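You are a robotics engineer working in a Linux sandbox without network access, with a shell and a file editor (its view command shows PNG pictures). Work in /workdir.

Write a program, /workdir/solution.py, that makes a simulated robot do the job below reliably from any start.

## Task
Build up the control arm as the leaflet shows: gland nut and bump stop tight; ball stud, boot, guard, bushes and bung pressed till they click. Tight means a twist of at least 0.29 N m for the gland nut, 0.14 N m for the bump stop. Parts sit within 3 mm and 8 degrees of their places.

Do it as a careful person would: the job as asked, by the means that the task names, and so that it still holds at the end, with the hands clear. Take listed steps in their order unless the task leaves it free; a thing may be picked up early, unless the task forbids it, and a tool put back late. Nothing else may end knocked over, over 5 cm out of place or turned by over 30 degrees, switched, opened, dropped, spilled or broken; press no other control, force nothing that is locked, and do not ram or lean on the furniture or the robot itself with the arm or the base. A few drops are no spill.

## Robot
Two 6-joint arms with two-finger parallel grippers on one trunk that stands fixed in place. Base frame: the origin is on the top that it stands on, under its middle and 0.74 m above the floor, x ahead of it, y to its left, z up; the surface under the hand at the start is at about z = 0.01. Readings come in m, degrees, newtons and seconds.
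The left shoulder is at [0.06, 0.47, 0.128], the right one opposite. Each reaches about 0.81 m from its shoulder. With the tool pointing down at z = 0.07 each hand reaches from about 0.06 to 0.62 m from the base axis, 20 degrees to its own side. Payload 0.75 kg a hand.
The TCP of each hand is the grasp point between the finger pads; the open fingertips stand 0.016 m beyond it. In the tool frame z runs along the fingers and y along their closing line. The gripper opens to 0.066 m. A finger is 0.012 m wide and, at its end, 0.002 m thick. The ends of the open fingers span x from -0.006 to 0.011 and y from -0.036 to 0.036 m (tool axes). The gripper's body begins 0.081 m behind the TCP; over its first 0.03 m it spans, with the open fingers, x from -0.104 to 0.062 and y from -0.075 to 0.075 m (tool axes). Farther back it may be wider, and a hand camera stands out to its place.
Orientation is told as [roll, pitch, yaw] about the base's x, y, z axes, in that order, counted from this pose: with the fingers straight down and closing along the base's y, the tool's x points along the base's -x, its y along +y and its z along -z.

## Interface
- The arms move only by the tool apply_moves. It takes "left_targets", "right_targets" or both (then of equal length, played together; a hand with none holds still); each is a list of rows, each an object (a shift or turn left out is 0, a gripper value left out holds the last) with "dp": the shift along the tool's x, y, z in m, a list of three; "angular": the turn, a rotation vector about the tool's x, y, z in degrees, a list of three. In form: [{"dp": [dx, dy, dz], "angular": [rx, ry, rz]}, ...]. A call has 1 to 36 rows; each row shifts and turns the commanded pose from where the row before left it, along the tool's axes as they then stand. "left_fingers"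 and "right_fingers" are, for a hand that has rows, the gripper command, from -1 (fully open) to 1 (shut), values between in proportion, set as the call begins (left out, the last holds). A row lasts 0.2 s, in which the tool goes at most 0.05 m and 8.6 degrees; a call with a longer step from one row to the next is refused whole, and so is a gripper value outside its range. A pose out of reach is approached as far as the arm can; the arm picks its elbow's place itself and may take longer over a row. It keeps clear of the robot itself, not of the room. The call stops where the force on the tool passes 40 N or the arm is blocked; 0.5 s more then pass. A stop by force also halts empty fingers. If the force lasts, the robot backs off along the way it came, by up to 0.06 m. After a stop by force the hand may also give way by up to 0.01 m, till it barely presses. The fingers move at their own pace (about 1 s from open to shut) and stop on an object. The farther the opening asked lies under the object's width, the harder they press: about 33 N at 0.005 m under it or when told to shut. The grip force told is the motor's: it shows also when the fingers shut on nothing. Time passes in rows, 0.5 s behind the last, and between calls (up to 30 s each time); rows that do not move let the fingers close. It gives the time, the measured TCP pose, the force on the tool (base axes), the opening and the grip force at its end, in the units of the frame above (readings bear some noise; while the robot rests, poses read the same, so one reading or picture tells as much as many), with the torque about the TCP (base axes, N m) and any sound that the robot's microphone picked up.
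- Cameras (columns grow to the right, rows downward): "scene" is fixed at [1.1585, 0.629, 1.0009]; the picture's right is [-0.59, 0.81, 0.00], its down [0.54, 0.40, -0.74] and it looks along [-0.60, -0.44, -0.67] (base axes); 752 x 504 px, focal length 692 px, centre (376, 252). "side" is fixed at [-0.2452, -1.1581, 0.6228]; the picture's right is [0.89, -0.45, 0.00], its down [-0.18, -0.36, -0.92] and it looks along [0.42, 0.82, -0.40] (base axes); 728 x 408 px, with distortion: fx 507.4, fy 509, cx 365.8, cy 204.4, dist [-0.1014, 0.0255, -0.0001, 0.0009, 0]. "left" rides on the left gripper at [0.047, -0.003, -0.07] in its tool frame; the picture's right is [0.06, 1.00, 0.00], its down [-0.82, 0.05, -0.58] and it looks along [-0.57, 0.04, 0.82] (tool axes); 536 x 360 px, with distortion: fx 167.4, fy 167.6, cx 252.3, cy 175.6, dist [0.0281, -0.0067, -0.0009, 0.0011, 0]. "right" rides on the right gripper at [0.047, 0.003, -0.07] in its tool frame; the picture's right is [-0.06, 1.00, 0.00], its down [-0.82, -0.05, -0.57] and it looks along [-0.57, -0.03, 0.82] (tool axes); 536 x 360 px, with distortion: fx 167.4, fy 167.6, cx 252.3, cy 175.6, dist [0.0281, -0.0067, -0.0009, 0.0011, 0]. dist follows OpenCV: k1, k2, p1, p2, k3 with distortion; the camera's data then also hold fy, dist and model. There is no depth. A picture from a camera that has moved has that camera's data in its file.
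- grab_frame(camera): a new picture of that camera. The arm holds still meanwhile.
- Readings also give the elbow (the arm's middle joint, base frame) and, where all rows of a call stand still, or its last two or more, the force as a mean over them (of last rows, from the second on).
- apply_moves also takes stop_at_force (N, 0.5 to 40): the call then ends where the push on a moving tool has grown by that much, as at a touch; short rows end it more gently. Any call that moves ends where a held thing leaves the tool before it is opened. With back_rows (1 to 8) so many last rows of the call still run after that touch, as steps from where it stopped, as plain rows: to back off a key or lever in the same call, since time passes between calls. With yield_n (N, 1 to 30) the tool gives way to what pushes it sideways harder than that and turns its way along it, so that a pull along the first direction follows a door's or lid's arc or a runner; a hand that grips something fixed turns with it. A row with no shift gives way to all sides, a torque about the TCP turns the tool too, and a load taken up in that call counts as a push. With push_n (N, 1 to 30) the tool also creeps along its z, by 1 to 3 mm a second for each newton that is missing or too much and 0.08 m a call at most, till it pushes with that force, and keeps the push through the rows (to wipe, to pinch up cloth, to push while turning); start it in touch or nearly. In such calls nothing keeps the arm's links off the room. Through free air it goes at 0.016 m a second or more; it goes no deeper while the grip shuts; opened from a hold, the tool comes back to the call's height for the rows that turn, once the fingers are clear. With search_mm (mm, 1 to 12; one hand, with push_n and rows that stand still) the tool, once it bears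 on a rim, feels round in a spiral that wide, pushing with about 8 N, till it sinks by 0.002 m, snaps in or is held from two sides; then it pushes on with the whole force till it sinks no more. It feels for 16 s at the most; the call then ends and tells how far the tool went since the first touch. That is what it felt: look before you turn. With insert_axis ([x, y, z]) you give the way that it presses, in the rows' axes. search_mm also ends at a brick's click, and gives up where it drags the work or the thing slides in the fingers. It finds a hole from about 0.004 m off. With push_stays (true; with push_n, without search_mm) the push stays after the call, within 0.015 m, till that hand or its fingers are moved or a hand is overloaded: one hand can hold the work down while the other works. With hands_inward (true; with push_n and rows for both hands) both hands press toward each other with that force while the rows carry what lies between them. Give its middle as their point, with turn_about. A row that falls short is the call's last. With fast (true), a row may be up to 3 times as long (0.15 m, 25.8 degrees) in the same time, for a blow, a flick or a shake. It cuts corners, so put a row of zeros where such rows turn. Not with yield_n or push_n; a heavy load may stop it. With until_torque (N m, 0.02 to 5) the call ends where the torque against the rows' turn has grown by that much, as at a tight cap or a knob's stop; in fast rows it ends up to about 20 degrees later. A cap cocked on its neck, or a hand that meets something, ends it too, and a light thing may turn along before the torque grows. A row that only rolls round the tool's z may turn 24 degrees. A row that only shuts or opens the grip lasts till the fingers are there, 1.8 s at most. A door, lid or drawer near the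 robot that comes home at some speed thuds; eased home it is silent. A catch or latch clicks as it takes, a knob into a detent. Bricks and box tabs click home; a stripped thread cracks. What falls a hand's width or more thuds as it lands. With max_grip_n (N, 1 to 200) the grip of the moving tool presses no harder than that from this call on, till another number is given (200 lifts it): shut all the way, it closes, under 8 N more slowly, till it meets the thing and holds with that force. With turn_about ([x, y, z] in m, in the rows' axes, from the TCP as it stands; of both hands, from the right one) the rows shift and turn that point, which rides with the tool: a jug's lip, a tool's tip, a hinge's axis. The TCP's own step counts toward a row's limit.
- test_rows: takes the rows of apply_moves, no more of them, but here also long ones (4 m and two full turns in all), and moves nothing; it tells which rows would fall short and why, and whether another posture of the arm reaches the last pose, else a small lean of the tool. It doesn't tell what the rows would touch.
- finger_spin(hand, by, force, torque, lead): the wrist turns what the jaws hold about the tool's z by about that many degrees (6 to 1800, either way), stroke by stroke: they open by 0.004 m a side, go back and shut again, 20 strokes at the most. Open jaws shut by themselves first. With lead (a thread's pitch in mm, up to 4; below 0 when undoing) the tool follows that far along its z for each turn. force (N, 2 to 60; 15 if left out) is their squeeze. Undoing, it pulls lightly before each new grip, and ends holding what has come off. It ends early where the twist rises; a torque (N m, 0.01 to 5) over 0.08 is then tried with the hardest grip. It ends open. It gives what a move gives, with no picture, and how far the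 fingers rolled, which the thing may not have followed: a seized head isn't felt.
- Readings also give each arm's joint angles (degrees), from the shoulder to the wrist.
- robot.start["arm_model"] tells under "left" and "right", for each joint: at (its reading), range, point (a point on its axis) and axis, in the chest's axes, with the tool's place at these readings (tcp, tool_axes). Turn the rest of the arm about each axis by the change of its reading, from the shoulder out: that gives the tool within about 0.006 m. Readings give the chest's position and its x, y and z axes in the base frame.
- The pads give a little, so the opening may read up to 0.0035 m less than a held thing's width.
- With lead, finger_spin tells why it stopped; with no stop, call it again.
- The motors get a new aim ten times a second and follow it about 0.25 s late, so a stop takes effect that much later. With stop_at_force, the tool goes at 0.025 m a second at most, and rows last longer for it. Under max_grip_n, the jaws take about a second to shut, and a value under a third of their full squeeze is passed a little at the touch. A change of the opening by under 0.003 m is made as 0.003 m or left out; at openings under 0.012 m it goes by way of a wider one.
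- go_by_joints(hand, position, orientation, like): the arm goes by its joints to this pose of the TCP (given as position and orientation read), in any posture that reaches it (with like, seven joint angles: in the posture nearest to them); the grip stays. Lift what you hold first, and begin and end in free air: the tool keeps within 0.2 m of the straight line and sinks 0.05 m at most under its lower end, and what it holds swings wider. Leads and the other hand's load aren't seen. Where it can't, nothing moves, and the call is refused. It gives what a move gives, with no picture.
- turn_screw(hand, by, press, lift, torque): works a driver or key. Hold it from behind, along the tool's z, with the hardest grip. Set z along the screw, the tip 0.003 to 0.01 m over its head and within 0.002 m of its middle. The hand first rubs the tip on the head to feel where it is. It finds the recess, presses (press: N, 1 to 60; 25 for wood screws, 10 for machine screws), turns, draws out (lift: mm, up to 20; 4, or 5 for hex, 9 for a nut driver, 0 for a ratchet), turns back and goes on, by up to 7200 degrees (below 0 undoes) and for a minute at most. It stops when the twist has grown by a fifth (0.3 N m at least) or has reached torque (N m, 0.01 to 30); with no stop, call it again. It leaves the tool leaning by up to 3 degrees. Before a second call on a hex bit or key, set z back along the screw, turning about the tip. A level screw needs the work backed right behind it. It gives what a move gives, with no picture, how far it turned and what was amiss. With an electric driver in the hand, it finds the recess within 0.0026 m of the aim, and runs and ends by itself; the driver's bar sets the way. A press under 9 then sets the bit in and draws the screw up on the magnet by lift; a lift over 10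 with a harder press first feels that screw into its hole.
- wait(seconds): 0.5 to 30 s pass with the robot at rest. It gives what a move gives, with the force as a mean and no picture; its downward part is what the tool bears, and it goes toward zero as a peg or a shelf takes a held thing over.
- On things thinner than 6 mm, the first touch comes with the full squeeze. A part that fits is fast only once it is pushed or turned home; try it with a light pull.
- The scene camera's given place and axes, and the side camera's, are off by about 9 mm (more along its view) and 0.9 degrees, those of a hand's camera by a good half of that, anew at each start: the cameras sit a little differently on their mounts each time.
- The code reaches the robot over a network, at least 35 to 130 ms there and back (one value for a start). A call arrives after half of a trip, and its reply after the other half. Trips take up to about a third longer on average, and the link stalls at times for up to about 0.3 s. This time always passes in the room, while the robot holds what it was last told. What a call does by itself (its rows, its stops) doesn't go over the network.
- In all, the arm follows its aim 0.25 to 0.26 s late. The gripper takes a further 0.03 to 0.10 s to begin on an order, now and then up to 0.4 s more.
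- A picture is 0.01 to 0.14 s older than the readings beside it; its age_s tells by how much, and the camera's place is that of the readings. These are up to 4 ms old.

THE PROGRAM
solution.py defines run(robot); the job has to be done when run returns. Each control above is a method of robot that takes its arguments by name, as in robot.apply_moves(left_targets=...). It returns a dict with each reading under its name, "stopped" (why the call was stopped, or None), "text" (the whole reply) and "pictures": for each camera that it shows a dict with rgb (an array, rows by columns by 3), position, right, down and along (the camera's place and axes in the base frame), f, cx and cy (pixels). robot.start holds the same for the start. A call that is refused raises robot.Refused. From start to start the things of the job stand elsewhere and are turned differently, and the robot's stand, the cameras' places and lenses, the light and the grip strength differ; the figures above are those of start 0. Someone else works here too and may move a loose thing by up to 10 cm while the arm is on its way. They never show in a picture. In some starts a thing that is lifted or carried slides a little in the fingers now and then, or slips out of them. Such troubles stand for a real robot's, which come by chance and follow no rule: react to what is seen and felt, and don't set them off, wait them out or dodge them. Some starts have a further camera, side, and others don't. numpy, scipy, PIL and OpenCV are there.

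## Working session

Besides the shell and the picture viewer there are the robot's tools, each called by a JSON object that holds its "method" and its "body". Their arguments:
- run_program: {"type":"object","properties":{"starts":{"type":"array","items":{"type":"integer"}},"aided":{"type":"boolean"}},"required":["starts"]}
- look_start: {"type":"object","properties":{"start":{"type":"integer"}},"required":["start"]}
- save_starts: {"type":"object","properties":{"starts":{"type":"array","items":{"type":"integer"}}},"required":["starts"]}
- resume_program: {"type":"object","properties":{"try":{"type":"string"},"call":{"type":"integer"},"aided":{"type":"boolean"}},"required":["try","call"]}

Start 0 reads:
clock: 0.0
left_position: [0.2766, 0.0818, 0.2779]
left_orientation: [0.7, 0.4, -0.3]
left_ft_force: [-0.6, 0.7, -0.5]
left_ft_torque: [0.0, 0.0, 0.0]
left_gripper_width: 0.0659
left_grasp_force: 0.1
left_joint angles: [60.8, 20.6, 0.0, 52.0, 0.0, 108.3, 60.5]
left_elbow: [0.138, 0.329, 0.388]
right_position: [0.3192, -0.1512, 0.2805]
right_orientation: [-0.6, 0.5, 0.4]
right_ft_force: [-0.1, -0.3, 0.1]
right_ft_torque: [0.01, 0.04, -0.01]
right_gripper_width: 0.0659
right_grasp_force: 0.1
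right_joint angles: [50.9, 12.3, 0.0, 63.8, 0.1, 104.7, 50.5]
right_elbow: [0.1369, -0.3749, 0.4081]
chest position: [-0.0003, -0.0001, 0.1279]
chest axes: [[1.0, 0.0, 0.0], [0.0, 1.0, 0.0], [0.0, 0.0, 1.0]]
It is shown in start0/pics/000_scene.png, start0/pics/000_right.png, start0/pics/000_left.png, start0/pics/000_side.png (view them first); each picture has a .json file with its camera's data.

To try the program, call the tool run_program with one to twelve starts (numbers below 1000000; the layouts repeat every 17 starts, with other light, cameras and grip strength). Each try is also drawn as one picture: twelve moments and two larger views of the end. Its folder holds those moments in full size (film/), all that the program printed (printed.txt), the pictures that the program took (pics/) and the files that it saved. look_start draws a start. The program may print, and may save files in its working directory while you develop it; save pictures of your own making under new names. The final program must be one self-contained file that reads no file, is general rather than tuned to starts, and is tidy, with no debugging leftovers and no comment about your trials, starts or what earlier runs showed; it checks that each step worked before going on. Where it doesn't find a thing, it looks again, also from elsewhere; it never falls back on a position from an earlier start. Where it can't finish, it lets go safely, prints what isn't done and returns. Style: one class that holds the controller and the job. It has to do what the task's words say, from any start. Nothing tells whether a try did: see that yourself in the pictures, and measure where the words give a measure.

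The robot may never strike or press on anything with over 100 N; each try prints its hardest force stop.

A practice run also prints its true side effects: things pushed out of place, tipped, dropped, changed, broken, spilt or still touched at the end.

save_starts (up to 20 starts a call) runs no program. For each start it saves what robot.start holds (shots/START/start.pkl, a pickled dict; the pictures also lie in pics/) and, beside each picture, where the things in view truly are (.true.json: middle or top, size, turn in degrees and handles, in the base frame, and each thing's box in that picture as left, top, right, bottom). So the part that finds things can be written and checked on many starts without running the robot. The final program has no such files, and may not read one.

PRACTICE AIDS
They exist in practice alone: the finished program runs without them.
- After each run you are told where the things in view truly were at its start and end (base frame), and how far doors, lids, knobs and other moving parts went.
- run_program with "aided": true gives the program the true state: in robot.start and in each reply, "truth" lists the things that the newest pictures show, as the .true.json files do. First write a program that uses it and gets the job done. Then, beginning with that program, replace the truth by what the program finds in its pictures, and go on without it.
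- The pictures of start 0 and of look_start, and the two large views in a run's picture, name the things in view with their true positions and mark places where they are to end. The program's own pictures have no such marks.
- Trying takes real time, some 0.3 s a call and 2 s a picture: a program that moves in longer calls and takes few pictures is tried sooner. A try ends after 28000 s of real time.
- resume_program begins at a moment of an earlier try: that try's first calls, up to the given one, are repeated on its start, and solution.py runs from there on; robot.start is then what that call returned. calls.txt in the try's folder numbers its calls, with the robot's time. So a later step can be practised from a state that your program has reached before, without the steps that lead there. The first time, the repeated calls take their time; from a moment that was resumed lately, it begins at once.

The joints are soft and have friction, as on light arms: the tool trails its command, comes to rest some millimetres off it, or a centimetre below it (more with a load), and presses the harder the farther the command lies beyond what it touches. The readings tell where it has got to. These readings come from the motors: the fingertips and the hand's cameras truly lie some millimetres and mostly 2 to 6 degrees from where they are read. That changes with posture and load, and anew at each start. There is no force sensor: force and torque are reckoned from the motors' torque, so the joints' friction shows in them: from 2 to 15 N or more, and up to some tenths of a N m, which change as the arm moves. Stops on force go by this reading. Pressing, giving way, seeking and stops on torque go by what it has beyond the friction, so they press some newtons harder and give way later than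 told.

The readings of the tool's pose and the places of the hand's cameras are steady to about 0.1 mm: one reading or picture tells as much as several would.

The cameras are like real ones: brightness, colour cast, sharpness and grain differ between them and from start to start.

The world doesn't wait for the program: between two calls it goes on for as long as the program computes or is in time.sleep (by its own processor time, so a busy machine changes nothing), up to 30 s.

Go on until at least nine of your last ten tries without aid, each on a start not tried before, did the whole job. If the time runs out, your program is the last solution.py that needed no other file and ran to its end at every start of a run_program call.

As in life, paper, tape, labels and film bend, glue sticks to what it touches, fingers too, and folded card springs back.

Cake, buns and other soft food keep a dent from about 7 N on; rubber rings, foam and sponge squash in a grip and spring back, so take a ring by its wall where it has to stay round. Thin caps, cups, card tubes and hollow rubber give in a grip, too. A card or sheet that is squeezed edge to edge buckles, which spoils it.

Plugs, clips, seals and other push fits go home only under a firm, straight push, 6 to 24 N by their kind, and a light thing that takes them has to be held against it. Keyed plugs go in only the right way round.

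```bash
cd /workdir; ls -laR . | head -50; nproc; free -g; python3 -c "import cv2, scipy, numpy; print(cv2.__version__, scipy.__version__, numpy.__version__)"; cat start0/pics/*.json
```

```text
.:
total 16
drwxr-xr-x  4 agent agent 4096 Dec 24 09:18 .
drwxr-xr-x 22 root  root  4096 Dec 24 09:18 ..
drwxr-xr-x  2 agent agent 4096 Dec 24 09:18 pics
drwxr-xr-x  3 agent agent 4096 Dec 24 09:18 start0

./pics:
total 8
drwxr-xr-x 2 agent agent 4096 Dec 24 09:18 .
drwxr-xr-x 4 agent agent 4096 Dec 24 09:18 ..

./start0:
total 12
drwxr-xr-x 3 agent agent 4096 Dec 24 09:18 .
drwxr-xr-x 4 agent agent 4096 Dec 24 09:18 ..
drwxr-xr-x 2 agent agent 4096 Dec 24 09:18 pics

./start0/pics:
total 1804
drwxr-xr-x 2 agent agent   4096 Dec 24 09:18 .
drwxr-xr-x 3 agent agent   4096 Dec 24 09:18 ..
-rw-r--r-- 1 agent agent    275 Jan  1  1970 000_left.json
-rw-r--r-- 1 agent agent 304045 Jan  1  1970 000_left.png
-rw-r--r-- 1 agent agent    278 Jan  1  1970 000_right.json
-rw-r--r-- 1 agent agent 303577 Jan  1  1970 000_right.png
-rw-r--r-- 1 agent agent    194 Jan  1  1970 000_scene.json
-rw-r--r-- 1 agent agent 642718 Jan  1  1970 000_scene.png
-rw-r--r-- 1 agent agent    279 Jan  1  1970 000_side.json
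-rw-r--r-- 1 agent agent 561541 Jan  1  1970 000_side.png
2
               total        used        free      shared  buff/cache   available
Mem:               3           0           3           0           0           3
Swap:              0           0           0
4.12.0 1.16.1 2.3.5
{"position": [0.2308, 0.0792, 0.3474], "right": [-0.0554, 0.9984, 0.014], "down": [0.8205, 0.0375, 0.5704], "along": [0.5689, 0.0431, -0.8213], "f": 167.4, "cx": 252.3, "cy": 175.6, "fy": 167.6, "dist": [0.0281, -0.0067, -0.0009, 0.0011, 0], "model": "radial", "age_s": 0.08}{"position": [0.2717, -0.149, 0.3512], "right": [0.0527, 0.9985, -0.0099], "down": [0.822, -0.0378, 0.5682], "along": [0.5669, -0.0381, -0.8229], "f": 167.4, "cx": 252.3, "cy": 175.6, "fy": 167.6, "dist": [0.0281, -0.0067, -0.0009, 0.0011, 0], "model": "radial", "age_s": 0.077}{"position": [1.1585, 0.629, 1.0009], "right": [-0.5901, 0.8073, 0.0], "down": [0.5431, 0.3969, -0.74], "along": [-0.5974, -0.4366, -0.6727], "f": 692.4, "cx": 376.0, "cy": 252.0, "age_s": 0.09}{"position": [-0.2452, -1.1581, 0.6228], "right": [0.8912, -0.4537, 0.0], "down": [-0.1829, -0.3593, -0.9151], "along": [0.4152, 0.8155, -0.4032], "f": 507.4, "cx": 365.8, "cy": 204.4, "fy": 509.0, "dist": [-0.1014, 0.0255, -0.0001, 0.0009, 0], "model": "radial", "age_s": 0.063}
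```

View /workdir/start0/pics/000_scene.png

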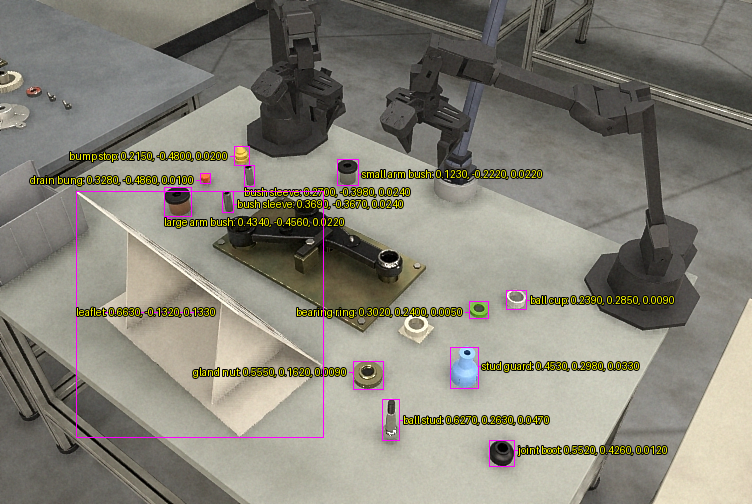

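View /workdir/start0/pics/000_right.png

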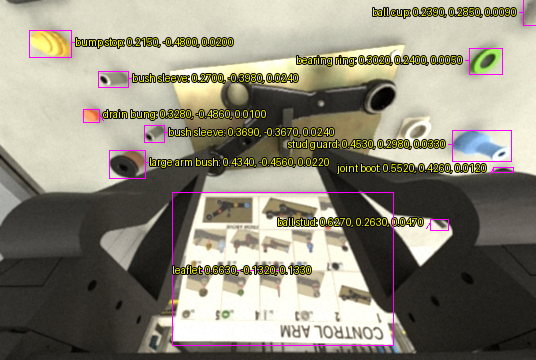

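View /workdir/start0/pics/000_left.png

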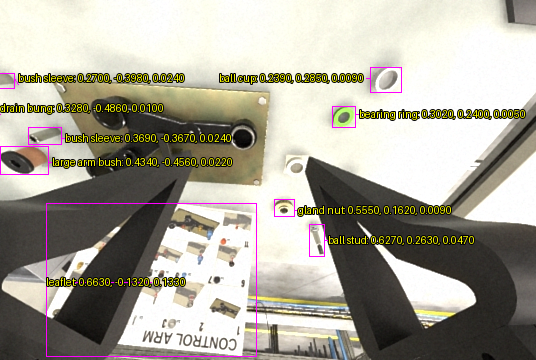

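View /workdir/start0/pics/000_side.png

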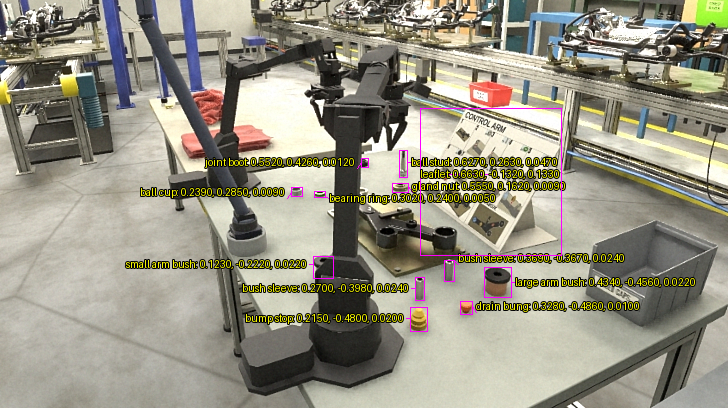

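{"method": "save_starts", "body": {"starts": [0,1,2,3,4,5,6,7,8,9,10,11,12,13,14,15,16]}}

```text
shots/0: start.pkl, pics/000_scene.true.json, pics/000_right.true.json, pics/000_left.true.json, pics/000_side.true.json
shots/1: start.pkl, pics/000_scene.true.json, pics/000_right.true.json, pics/000_left.true.json, pics/000_side.true.json
shots/2: start.pkl, pics/000_scene.true.json, pics/000_right.true.json, pics/000_left.true.json, pics/000_side.true.json
shots/3: start.pkl, pics/000_scene.true.json, pics/000_right.true.json, pics/000_left.true.json, pics/000_side.true.json
shots/4: start.pkl, pics/000_scene.true.json, pics/000_right.true.json, pics/000_left.true.json, pics/000_side.true.json
shots/5: start.pkl, pics/000_scene.true.json, pics/000_right.true.json, pics/000_left.true.json, pics/000_side.true.json
shots/6: start.pkl, pics/000_scene.true.json, pics/000_right.true.json, pics/000_left.true.json, pics/000_side.true.json
shots/7: start.pkl, pics/000_scene.true.json, pics/000_right.true.json, pics/000_left.true.json, pics/000_side.true.json
shots/8: start.pkl, pics/000_scene.true.json, pics/000_right.true.json, pics/000_left.true.json, pics/000_side.true.json
shots/9: start.pkl, pics/000_scene.true.json, pics/000_right.true.json, pics/000_left.true.json, pics/000_side.true.json
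shots/10: start.pkl, pics/000_scene.true.json, pics/000_right.true.json, pics/000_left.true.json, pics/000_side.true.json
shots/11: start.pkl, pics/000_scene.true.json, pics/000_right.true.json, pics/000_left.true.json, pics/000_side.true.json
shots/12: start.pkl, pics/000_scene.true.json, pics/000_right.true.json, pics/000_left.true.json, pics/000_side.true.json
shots/13: start.pkl, pics/000_scene.true.json, pics/000_right.true.json, pics/000_left.true.json, pics/000_side.true.json
shots/14: start.pkl, pics/000_scene.true.json, pics/000_right.true.json, pics/000_left.true.json, pics/000_side.true.json
shots/15: start.pkl, pics/000_scene.true.json, pics/000_right.true.json, pics/000_left.true.json, pics/000_side.true.json
shots/16: start.pkl, pics/000_scene.true.json, pics/000_right.true.json, pics/000_left.true.json, pics/000_side.true.json
```

```bash
cd /workdir; ls shots/0 shots/0/pics; cat shots/0/pics/000_scene.true.json; echo; python3 -c "
import pickle
d=pickle.load(open('shots/0/start.pkl','rb'))
for k,v in d.items():
    if k=='pictures':
        for c,p in v.items():
            print(c,{kk:(vv.shape if kk=='rgb' else vv) for kk,vv in p.items()})
    else: print(k,repr(v))
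"
```

```text
shots/0:
pics
start.pkl

shots/0/pics:
000_left.json
000_left.png
000_left.true.json
000_right.json
000_right.png
000_right.true.json
000_scene.json
000_scene.png
000_scene.true.json
000_side.json
000_side.png
000_side.true.json
{"time_s": 0.0, "things": [{"name": "ball cup", "centre": [0.239, 0.285, 0.009], "size": [0.036, 0.036, 0.017], "yaw": 42.0, "tilt": 0, "foot_top_z": [0.0, 0.017], "box": [506, 290, 526, 309]}, {"name": "bearing ring", "centre": [0.302, 0.24, 0.005], "size": [0.036, 0.036, 0.009], "yaw": -110.0, "tilt": 0, "foot_top_z": [0.0, 0.009], "box": [469, 301, 488, 318]}, {"name": "bush sleeve", "centre": [0.369, -0.367, 0.024], "size": [0.018, 0.018, 0.048], "yaw": -130.0, "tilt": 0, "foot_top_z": [0.0, 0.048], "box": [222, 191, 233, 212]}, {"name": "bush sleeve", "centre": [0.27, -0.398, 0.024], "size": [0.018, 0.018, 0.048], "yaw": 164.0, "tilt": 0, "foot_top_z": [0.0, 0.048], "box": [244, 165, 254, 186]}, {"name": "ball stud", "centre": [0.627, 0.263, 0.047], "size": [0.028, 0.028, 0.093], "yaw": 116.0, "tilt": 0, "foot_top_z": [0.0, 0.093], "box": [382, 399, 399, 440]}, {"name": "gland nut", "centre": [0.555, 0.162, 0.009], "size": [0.052, 0.052, 0.017], "yaw": 138.0, "tilt": 0, "foot_top_z": [0.0, 0.017], "box": [353, 361, 383, 389]}, {"name": "joint boot", "centre": [0.552, 0.426, 0.012], "size": [0.039, 0.039, 0.023], "yaw": -136.0, "tilt": 0, "foot_top_z": [0.0, 0.023], "box": [489, 440, 514, 466]}, {"name": "stud guard", "centre": [0.453, 0.298, 0.033], "size": [0.046, 0.046, 0.066], "yaw": 168.0, "tilt": 0, "foot_top_z": [0.0, 0.066], "box": [450, 347, 478, 388]}, {"name": "small arm bush", "centre": [0.123, -0.222, 0.022], "size": [0.048, 0.048, 0.044], "yaw": 38.0, "tilt": 0, "foot_top_z": [0.0, 0.045], "box": [337, 159, 358, 185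]}, {"name": "large arm bush", "centre": [0.434, -0.456, 0.022], "size": [0.056, 0.056, 0.044], "yaw": -137.0, "tilt": 0, "foot_top_z": [0.0, 0.045], "box": [164, 187, 191, 216]}, {"name": "bump stop", "centre": [0.215, -0.48, 0.02], "size": [0.034, 0.034, 0.04], "yaw": 30.0, "tilt": 0, "foot_top_z": [0.0, 0.04], "box": [234, 146, 249, 165]}, {"name": "drain bung", "centre": [0.328, -0.486, 0.01], "size": [0.023, 0.023, 0.02], "yaw": -18.0, "tilt": 0, "foot_top_z": [0.0, 0.02], "box": [200, 173, 210, 183]}, {"name": "leaflet", "centre": [0.663, -0.132, 0.133], "size": [0.42, 0.193, 0.265], "yaw": -95.0, "tilt": 0, "foot_top_z": [0.0, 0.265], "box": [76, 191, 323, 437]}]}
stopped None
text 'clock: 0.0\nleft_position: [0.2766, 0.0818, 0.2779]\nleft_orientation: [0.7, 0.4, -0.3]\nleft_ft_force: [-0.6, 0.7, -0.5]\nleft_ft_torque: [0.0, 0.0, 0.0]\nleft_gripper_width: 0.0659\nleft_grasp_force: 0.1\nleft_joint angles: [60.8, 20.6, 0.0, 52.0, 0.0, 108.3, 60.5]\nleft_elbow: [0.138, 0.329, 0.388]\nright_position: [0.3192, -0.1512, 0.2805]\nright_orientation: [-0.6, 0.5, 0.4]\nright_ft_force: [-0.1, -0.3, 0.1]\nright_ft_torque: [0.01, 0.04, -0.01]\nright_gripper_width: 0.0659\nright_grasp_force: 0.1\nright_joint angles: [50.9, 12.3, 0.0, 63.8, 0.1, 104.7, 50.5]\nright_elbow: [0.1369, -0.3749, 0.4081]\nchest position: [-0.0003, -0.0001, 0.1279]\nchest axes: [[1.0, 0.0, 0.0], [0.0, 1.0, 0.0], [0.0, 0.0, 1.0]]'
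clock 0.0
left_position [0.2766, 0.0818, 0.2779]
left_orientation [0.7, 0.4, -0.3]
left_ft_force [-0.6, 0.7, -0.5]
left_ft_torque [0.0, 0.0, 0.0]
left_gripper_width 0.0659
left_grasp_force 0.1
left_joint angles [60.8, 20.6, 0.0, 52.0, 0.0, 108.3, 60.5]
left_elbow [0.138, 0.329, 0.388]
right_position [0.3192, -0.1512, 0.2805]
right_orientation [-0.6, 0.5, 0.4]
right_ft_force [-0.1, -0.3, 0.1]
right_ft_torque [0.01, 0.04, -0.01]
right_gripper_width 0.0659
right_grasp_force 0.1
right_joint angles [50.9, 12.3, 0.0, 63.8, 0.1, 104.7, 50.5]
right_elbow [0.1369, -0.3749, 0.4081]
chest position [-0.0003, -0.0001, 0.1279]
chest axes [[1.0, 0.0, 0.0], [0.0, 1.0, 0.0], [0.0, 0.0, 1.0]]
scene {'position': array([1.1585, 0.629 , 1.0009]), 'right': array([-0.5901,  0.8073,  0.    ]), 'down': array([ 0.5431,  0.3969, -0.74  ]), 'along': array([-0.5974, -0.4366, -0.6727]), 'f': 692.4, 'cx': 376.0, 'cy': 252.0, 'age_s': 0.09, 'rgb': (504, 752, 3)}
right {'position': array([ 0.2717, -0.149 ,  0.3512]), 'right': array([ 0.0527,  0.9985, -0.0099]), 'down': array([ 0.822 , -0.0378,  0.5682]), 'along': array([ 0.5669, -0.0381, -0.8229]), 'f': 167.4, 'cx': 252.3, 'cy': 175.6, 'fy': 167.6, 'dist': array([ 0.0281, -0.0067, -0.0009,  0.0011,  0.    ]), 'model': 'radial', 'age_s': 0.077, 'rgb': (360, 536, 3)}
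left {'position': array([0.2308, 0.0792, 0.3474]), 'right': array([-0.0554,  0.9984,  0.014 ]), 'down': array([0.8205, 0.0375, 0.5704]), 'along': array([ 0.5689,  0.0431, -0.8213]), 'f': 167.4, 'cx': 252.3, 'cy': 175.6, 'fy': 167.6, 'dist': array([ 0.0281, -0.0067, -0.0009,  0.0011,  0.    ]), 'model': 'radial', 'age_s': 0.08, 'rgb': (360, 536, 3)}
side {'position': array([-0.2452, -1.1581,  0.6228]), 'right': array([ 0.8912, -0.4537,  0.    ]), 'down': array([-0.1829, -0.3593, -0.9151]), 'along': array([ 0.4152,  0.8155, -0.4032]), 'f': 507.4, 'cx': 365.8, 'cy': 204.4, 'fy': 509.0, 'dist': array([-1.014e-01,  2.550e-02, -1.000e-04,  9.000e-04,  0.000e+00]), 'model': 'radial', 'age_s': 0.063, 'rgb': (408, 728, 3)}
arm_model {'left': {'at': [60.85, 20.56, 0.0, 52.05, 0.02, 108.25, 60.53], 'range': [[-175.0, 175.0], [-104.0, 70.0], [0.0, 0.0], [2.0, 178.0], [-175.0, 175.0], [-105.0, 126.0], [-175.0, 175.0]], 'point': [[0.06, 0.47, -0.048], [0.06, 0.47, 0.0], [0.06, 0.47, 0.0], [0.1385, 0.3293, 0.26], [0.2315, 0.1626, 0.3198], [0.2779, 0.0793, 0.3497], [0.2771, 0.0806, 0.2449]], 'axis': [[0.0, 0.0, -1.0], [0.8733, 0.4871, 0.0], [0.0, 0.0, 0.0], [0.8733, 0.4871, 0.0], [-0.4649, 0.8334, -0.2989], [0.8734, 0.487, -0.0004], [0.0077, -0.013, 0.9999]], 'slides': [False, False, False, False, False, False, False], 'tcp': [0.2765, 0.0818, 0.1499], 'tool_axes': [[-1.0, 0.0048, 0.0069], [0.0049, 0.9999, 0.0129], [-0.0069, 0.013, -0.9999]]}, 'right': {'at': [50.88, 12.32, 0.0, 63.81, 0.07, 104.67, 50.48], 'range': [[-175.0, 175.0], [-104.0, 70.0], [0.0, 0.0], [2.0, 178.0], [-175.0, 175.0], [-105.0, 126.0], [-175.0, 175.0]], 'point': [[0.06, -0.47, -0.048], [0.06, -0.47, 0.0], [0.06, -0.47, 0.0], [0.1371, -0.3752, 0.2804], [0.2596, -0.2246, 0.3284], [0.3209, -0.1492, 0.3523], [0.3198, -0.1503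, 0.2476]], 'axis': [[0.0, 0.0, 1.0], [-0.7758, 0.6309, 0.0], [0.0, 0.0, 0.0], [-0.7758, 0.6309, 0.0], [0.6125, 0.7532, 0.2397], [-0.776, 0.6307, 0.0012], [-0.0098, -0.0101, -0.9999]], 'slides': [False, False, False, False, False, False, False], 'tcp': [0.319, -0.1512, 0.1526], 'tool_axes': [[-0.9999, -0.0064, 0.009], [-0.0065, 0.9999, -0.01], [-0.009, -0.0101, -0.9999]]}}
```

```bash
cd /workdir; mkdir -p tmp; python3 -c "
import pickle, numpy as np, json
from PIL import Image
ims=[]
for s in range(17):
    d=pickle.load(open(f'shots/{s}/start.pkl','rb'))
    p=d['pictures']
    print(s,list(p.keys()),[p[c]['rgb'].shape for c in p],[round(p[c]['f']) for c in p],p['scene']['position'],p['side']['position'] if 'side' in p else None, d['left_position'], d['right_position'], d['chest position'], d['arm_model']['left']['point'][0])
    ims.append(Image.fromarray(p['scene']['rgb']))
for k in range(3):
    W=Image.new('RGB',(752*2,504*3))
    for i in range(6):
        if k*6+i<17: W.paste(ims[k*6+i],((i%2)*752,(i//2)*504))
    W.save(f'tmp/sc{k}.png')
"

```

```text
0 ['scene', 'right', 'left', 'side'] [(504, 752, 3), (360, 536, 3), (360, 536, 3), (408, 728, 3)] [692, 167, 167, 507] [1.1585 0.629  1.0009] [-0.2452 -1.1581  0.6228] [0.2766, 0.0818, 0.2779] [0.3192, -0.1512, 0.2805] [-0.0003, -0.0001, 0.1279] [0.06, 0.47, -0.048]
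1 ['scene', 'right', 'left', 'side'] [(504, 752, 3), (360, 536, 3), (360, 536, 3), (408, 728, 3)] [453, 167, 167, 507] [0.6628 0.6557 0.9117] [0.1136 0.9615 0.5403] [0.3236, 0.1412, 0.2682] [0.326, -0.1346, 0.2375] [-0.0001, -0.0002, 0.1281] [0.06, 0.47, -0.048]
2 ['scene', 'right', 'left', 'side'] [(504, 752, 3), (360, 536, 3), (360, 536, 3), (408, 728, 3)] [692, 167, 167, 453] [-0.319  -1.3318  1.1366] [0.8136 0.6508 0.5021] [0.3793, 0.2672, 0.2387] [0.3473, -0.0636, 0.2367] [0.0002, -0.0001, 0.1278] [0.06, 0.47, -0.048]
3 ['scene', 'right', 'left', 'side'] [(504, 752, 3), (360, 536, 3), (360, 536, 3), (408, 728, 3)] [545, 167, 167, 492] [ 0.0119 -0.5881  0.9428] [0.1768 0.963  0.3937] [0.3402, 0.09, 0.237] [0.3526, -0.2237, 0.239] [0.0, -0.0, 0.1279] [0.06, 0.47, -0.048]
4 ['scene', 'right', 'left', 'side'] [(504, 752, 3), (360, 536, 3), (360, 536, 3), (408, 728, 3)] [692, 167, 167, 477] [-0.3199  0.7004  1.1666] [ 0.1797 -0.9837  0.4778] [0.3366, 0.1053, 0.2374] [0.3159, -0.1571, 0.2842] [0.0001, -0.0, 0.128] [0.06, 0.47, -0.048]
5 ['scene', 'right', 'left', 'side'] [(504, 752, 3), (360, 536, 3), (360, 536, 3), (408, 728, 3)] [555, 167, 167, 507] [0.8038 0.7163 0.6808] [-0.2327  1.3528  0.4264] [0.3298, 0.1234, 0.2376] [0.3253, -0.1344, 0.2381] [-0.0001, 0.0001, 0.1281] [0.06, 0.47, -0.048]
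6 ['scene', 'right', 'left', 'side'] [(504, 752, 3), (360, 536, 3), (360, 536, 3), (408, 728, 3)] [692, 167, 167, 445] [-0.5653  0.7327  0.9435] [ 0.7779 -0.6775  0.514 ] [0.346, 0.0672, 0.2366] [0.3136, -0.1616, 0.2382] [0.0001, 0.0, 0.1281] [0.06, 0.47, -0.048]
7 ['scene', 'right', 'left', 'side'] [(504, 752, 3), (360, 536, 3), (360, 536, 3), (408, 728, 3)] [692, 167, 167, 476] [-0.5611  0.9498  1.301 ] [ 0.1046 -0.9241  0.463 ] [0.3477, 0.0611, 0.237] [0.2934, -0.1973, 0.2913] [0.0, 0.0001, 0.1279] [0.06, 0.47, -0.048]
8 ['scene', 'right', 'left', 'side'] [(504, 752, 3), (360, 536, 3), (360, 536, 3), (408, 728, 3)] [468, 167, 167, 507] [ 0.0263 -0.7306  0.8786] [0.2375 0.9121 0.3564] [0.3446, 0.0723, 0.2369] [0.3502, -0.2259, 0.2385] [0.0001, 0.0, 0.128] [0.06, 0.47, -0.048]
9 ['scene', 'right', 'left', 'side'] [(504, 752, 3), (360, 536, 3), (360, 536, 3), (408, 728, 3)] [642, 167, 167, 507] [ 1.0483 -0.3454  0.7373] [0.1001 0.9484 0.4282] [0.3103, 0.1682, 0.2377] [0.2794, -0.0733, 0.2769] [-0.0001, 0.0001, 0.1278] [0.06, 0.47, -0.048]
10 ['scene', 'right', 'left', 'side'] [(504, 752, 3), (360, 536, 3), (360, 536, 3), (408, 728, 3)] [598, 167, 167, 507] [ 0.7994 -0.3812  0.8578] [-0.114   1.6032  0.6173] [0.3286, 0.1261, 0.2372] [0.3124, -0.1615, 0.2378] [-0.0001, 0.0, 0.1281] [0.06, 0.47, -0.048]
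11 ['scene', 'right', 'left', 'side'] [(504, 752, 3), (360, 536, 3), (360, 536, 3), (408, 728, 3)] [692, 167, 167, 507] [-0.325  -0.9038  1.1424] [-0.3023 -0.9402  0.386 ] [0.3312, 0.1211, 0.2377] [0.396, -0.4697, 0.233] [0.0001, -0.0001, 0.128] [0.06, 0.47, -0.048]
12 ['scene', 'right', 'left', 'side'] [(504, 752, 3), (360, 536, 3), (360, 536, 3), (408, 728, 3)] [692, 167, 167, 507] [-0.2906  1.4343  1.0453] [-0.7148  1.9137  0.8636] [0.3956, 0.4694, 0.2329] [0.3788, -0.3666, 0.2395] [0.0, 0.0, 0.128] [0.06, 0.47, -0.048]
13 ['scene', 'right', 'left', 'side'] [(504, 752, 3), (360, 536, 3), (360, 536, 3), (408, 728, 3)] [692, 167, 167, 507] [-0.6213  1.1786  1.247 ] [-0.0556 -1.2758  0.3914] [0.3076, 0.1742, 0.2715] [0.3226, -0.1408, 0.2383] [-0.0001, 0.0001, 0.128] [0.06, 0.47, -0.048]
14 ['scene', 'right', 'left', 'side'] [(504, 752, 3), (360, 536, 3), (360, 536, 3), (408, 728, 3)] [692, 167, 167, 504] [-0.2407 -0.668   1.2978] [0.1063 0.9336 0.3958] [0.3322, 0.1176, 0.238] [0.3193, -0.1498, 0.2776] [-0.0001, -0.0, 0.1278] [0.06, 0.47, -0.048]
15 ['scene', 'right', 'left', 'side'] [(504, 752, 3), (360, 536, 3), (360, 536, 3), (408, 728, 3)] [692, 167, 167, 502] [-0.5397 -1.0532  1.3079] [0.7261 0.8205 0.3567] [0.3236, 0.1399, 0.2375] [0.3397, -0.0949, 0.2371] [-0.0001, -0.0, 0.1279] [0.06, 0.47, -0.048]
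16 ['scene', 'right', 'left', 'side'] [(504, 752, 3), (360, 536, 3), (360, 536, 3), (408, 728, 3)] [584, 167, 167, 507] [ 0.8328 -0.7552  0.7395] [-0.4256  1.5209  0.4529] [0.3104, 0.168, 0.2378] [0.3219, -0.1427, 0.2384] [-0.0002, 0.0, 0.1279] [0.06, 0.47, -0.048]
```

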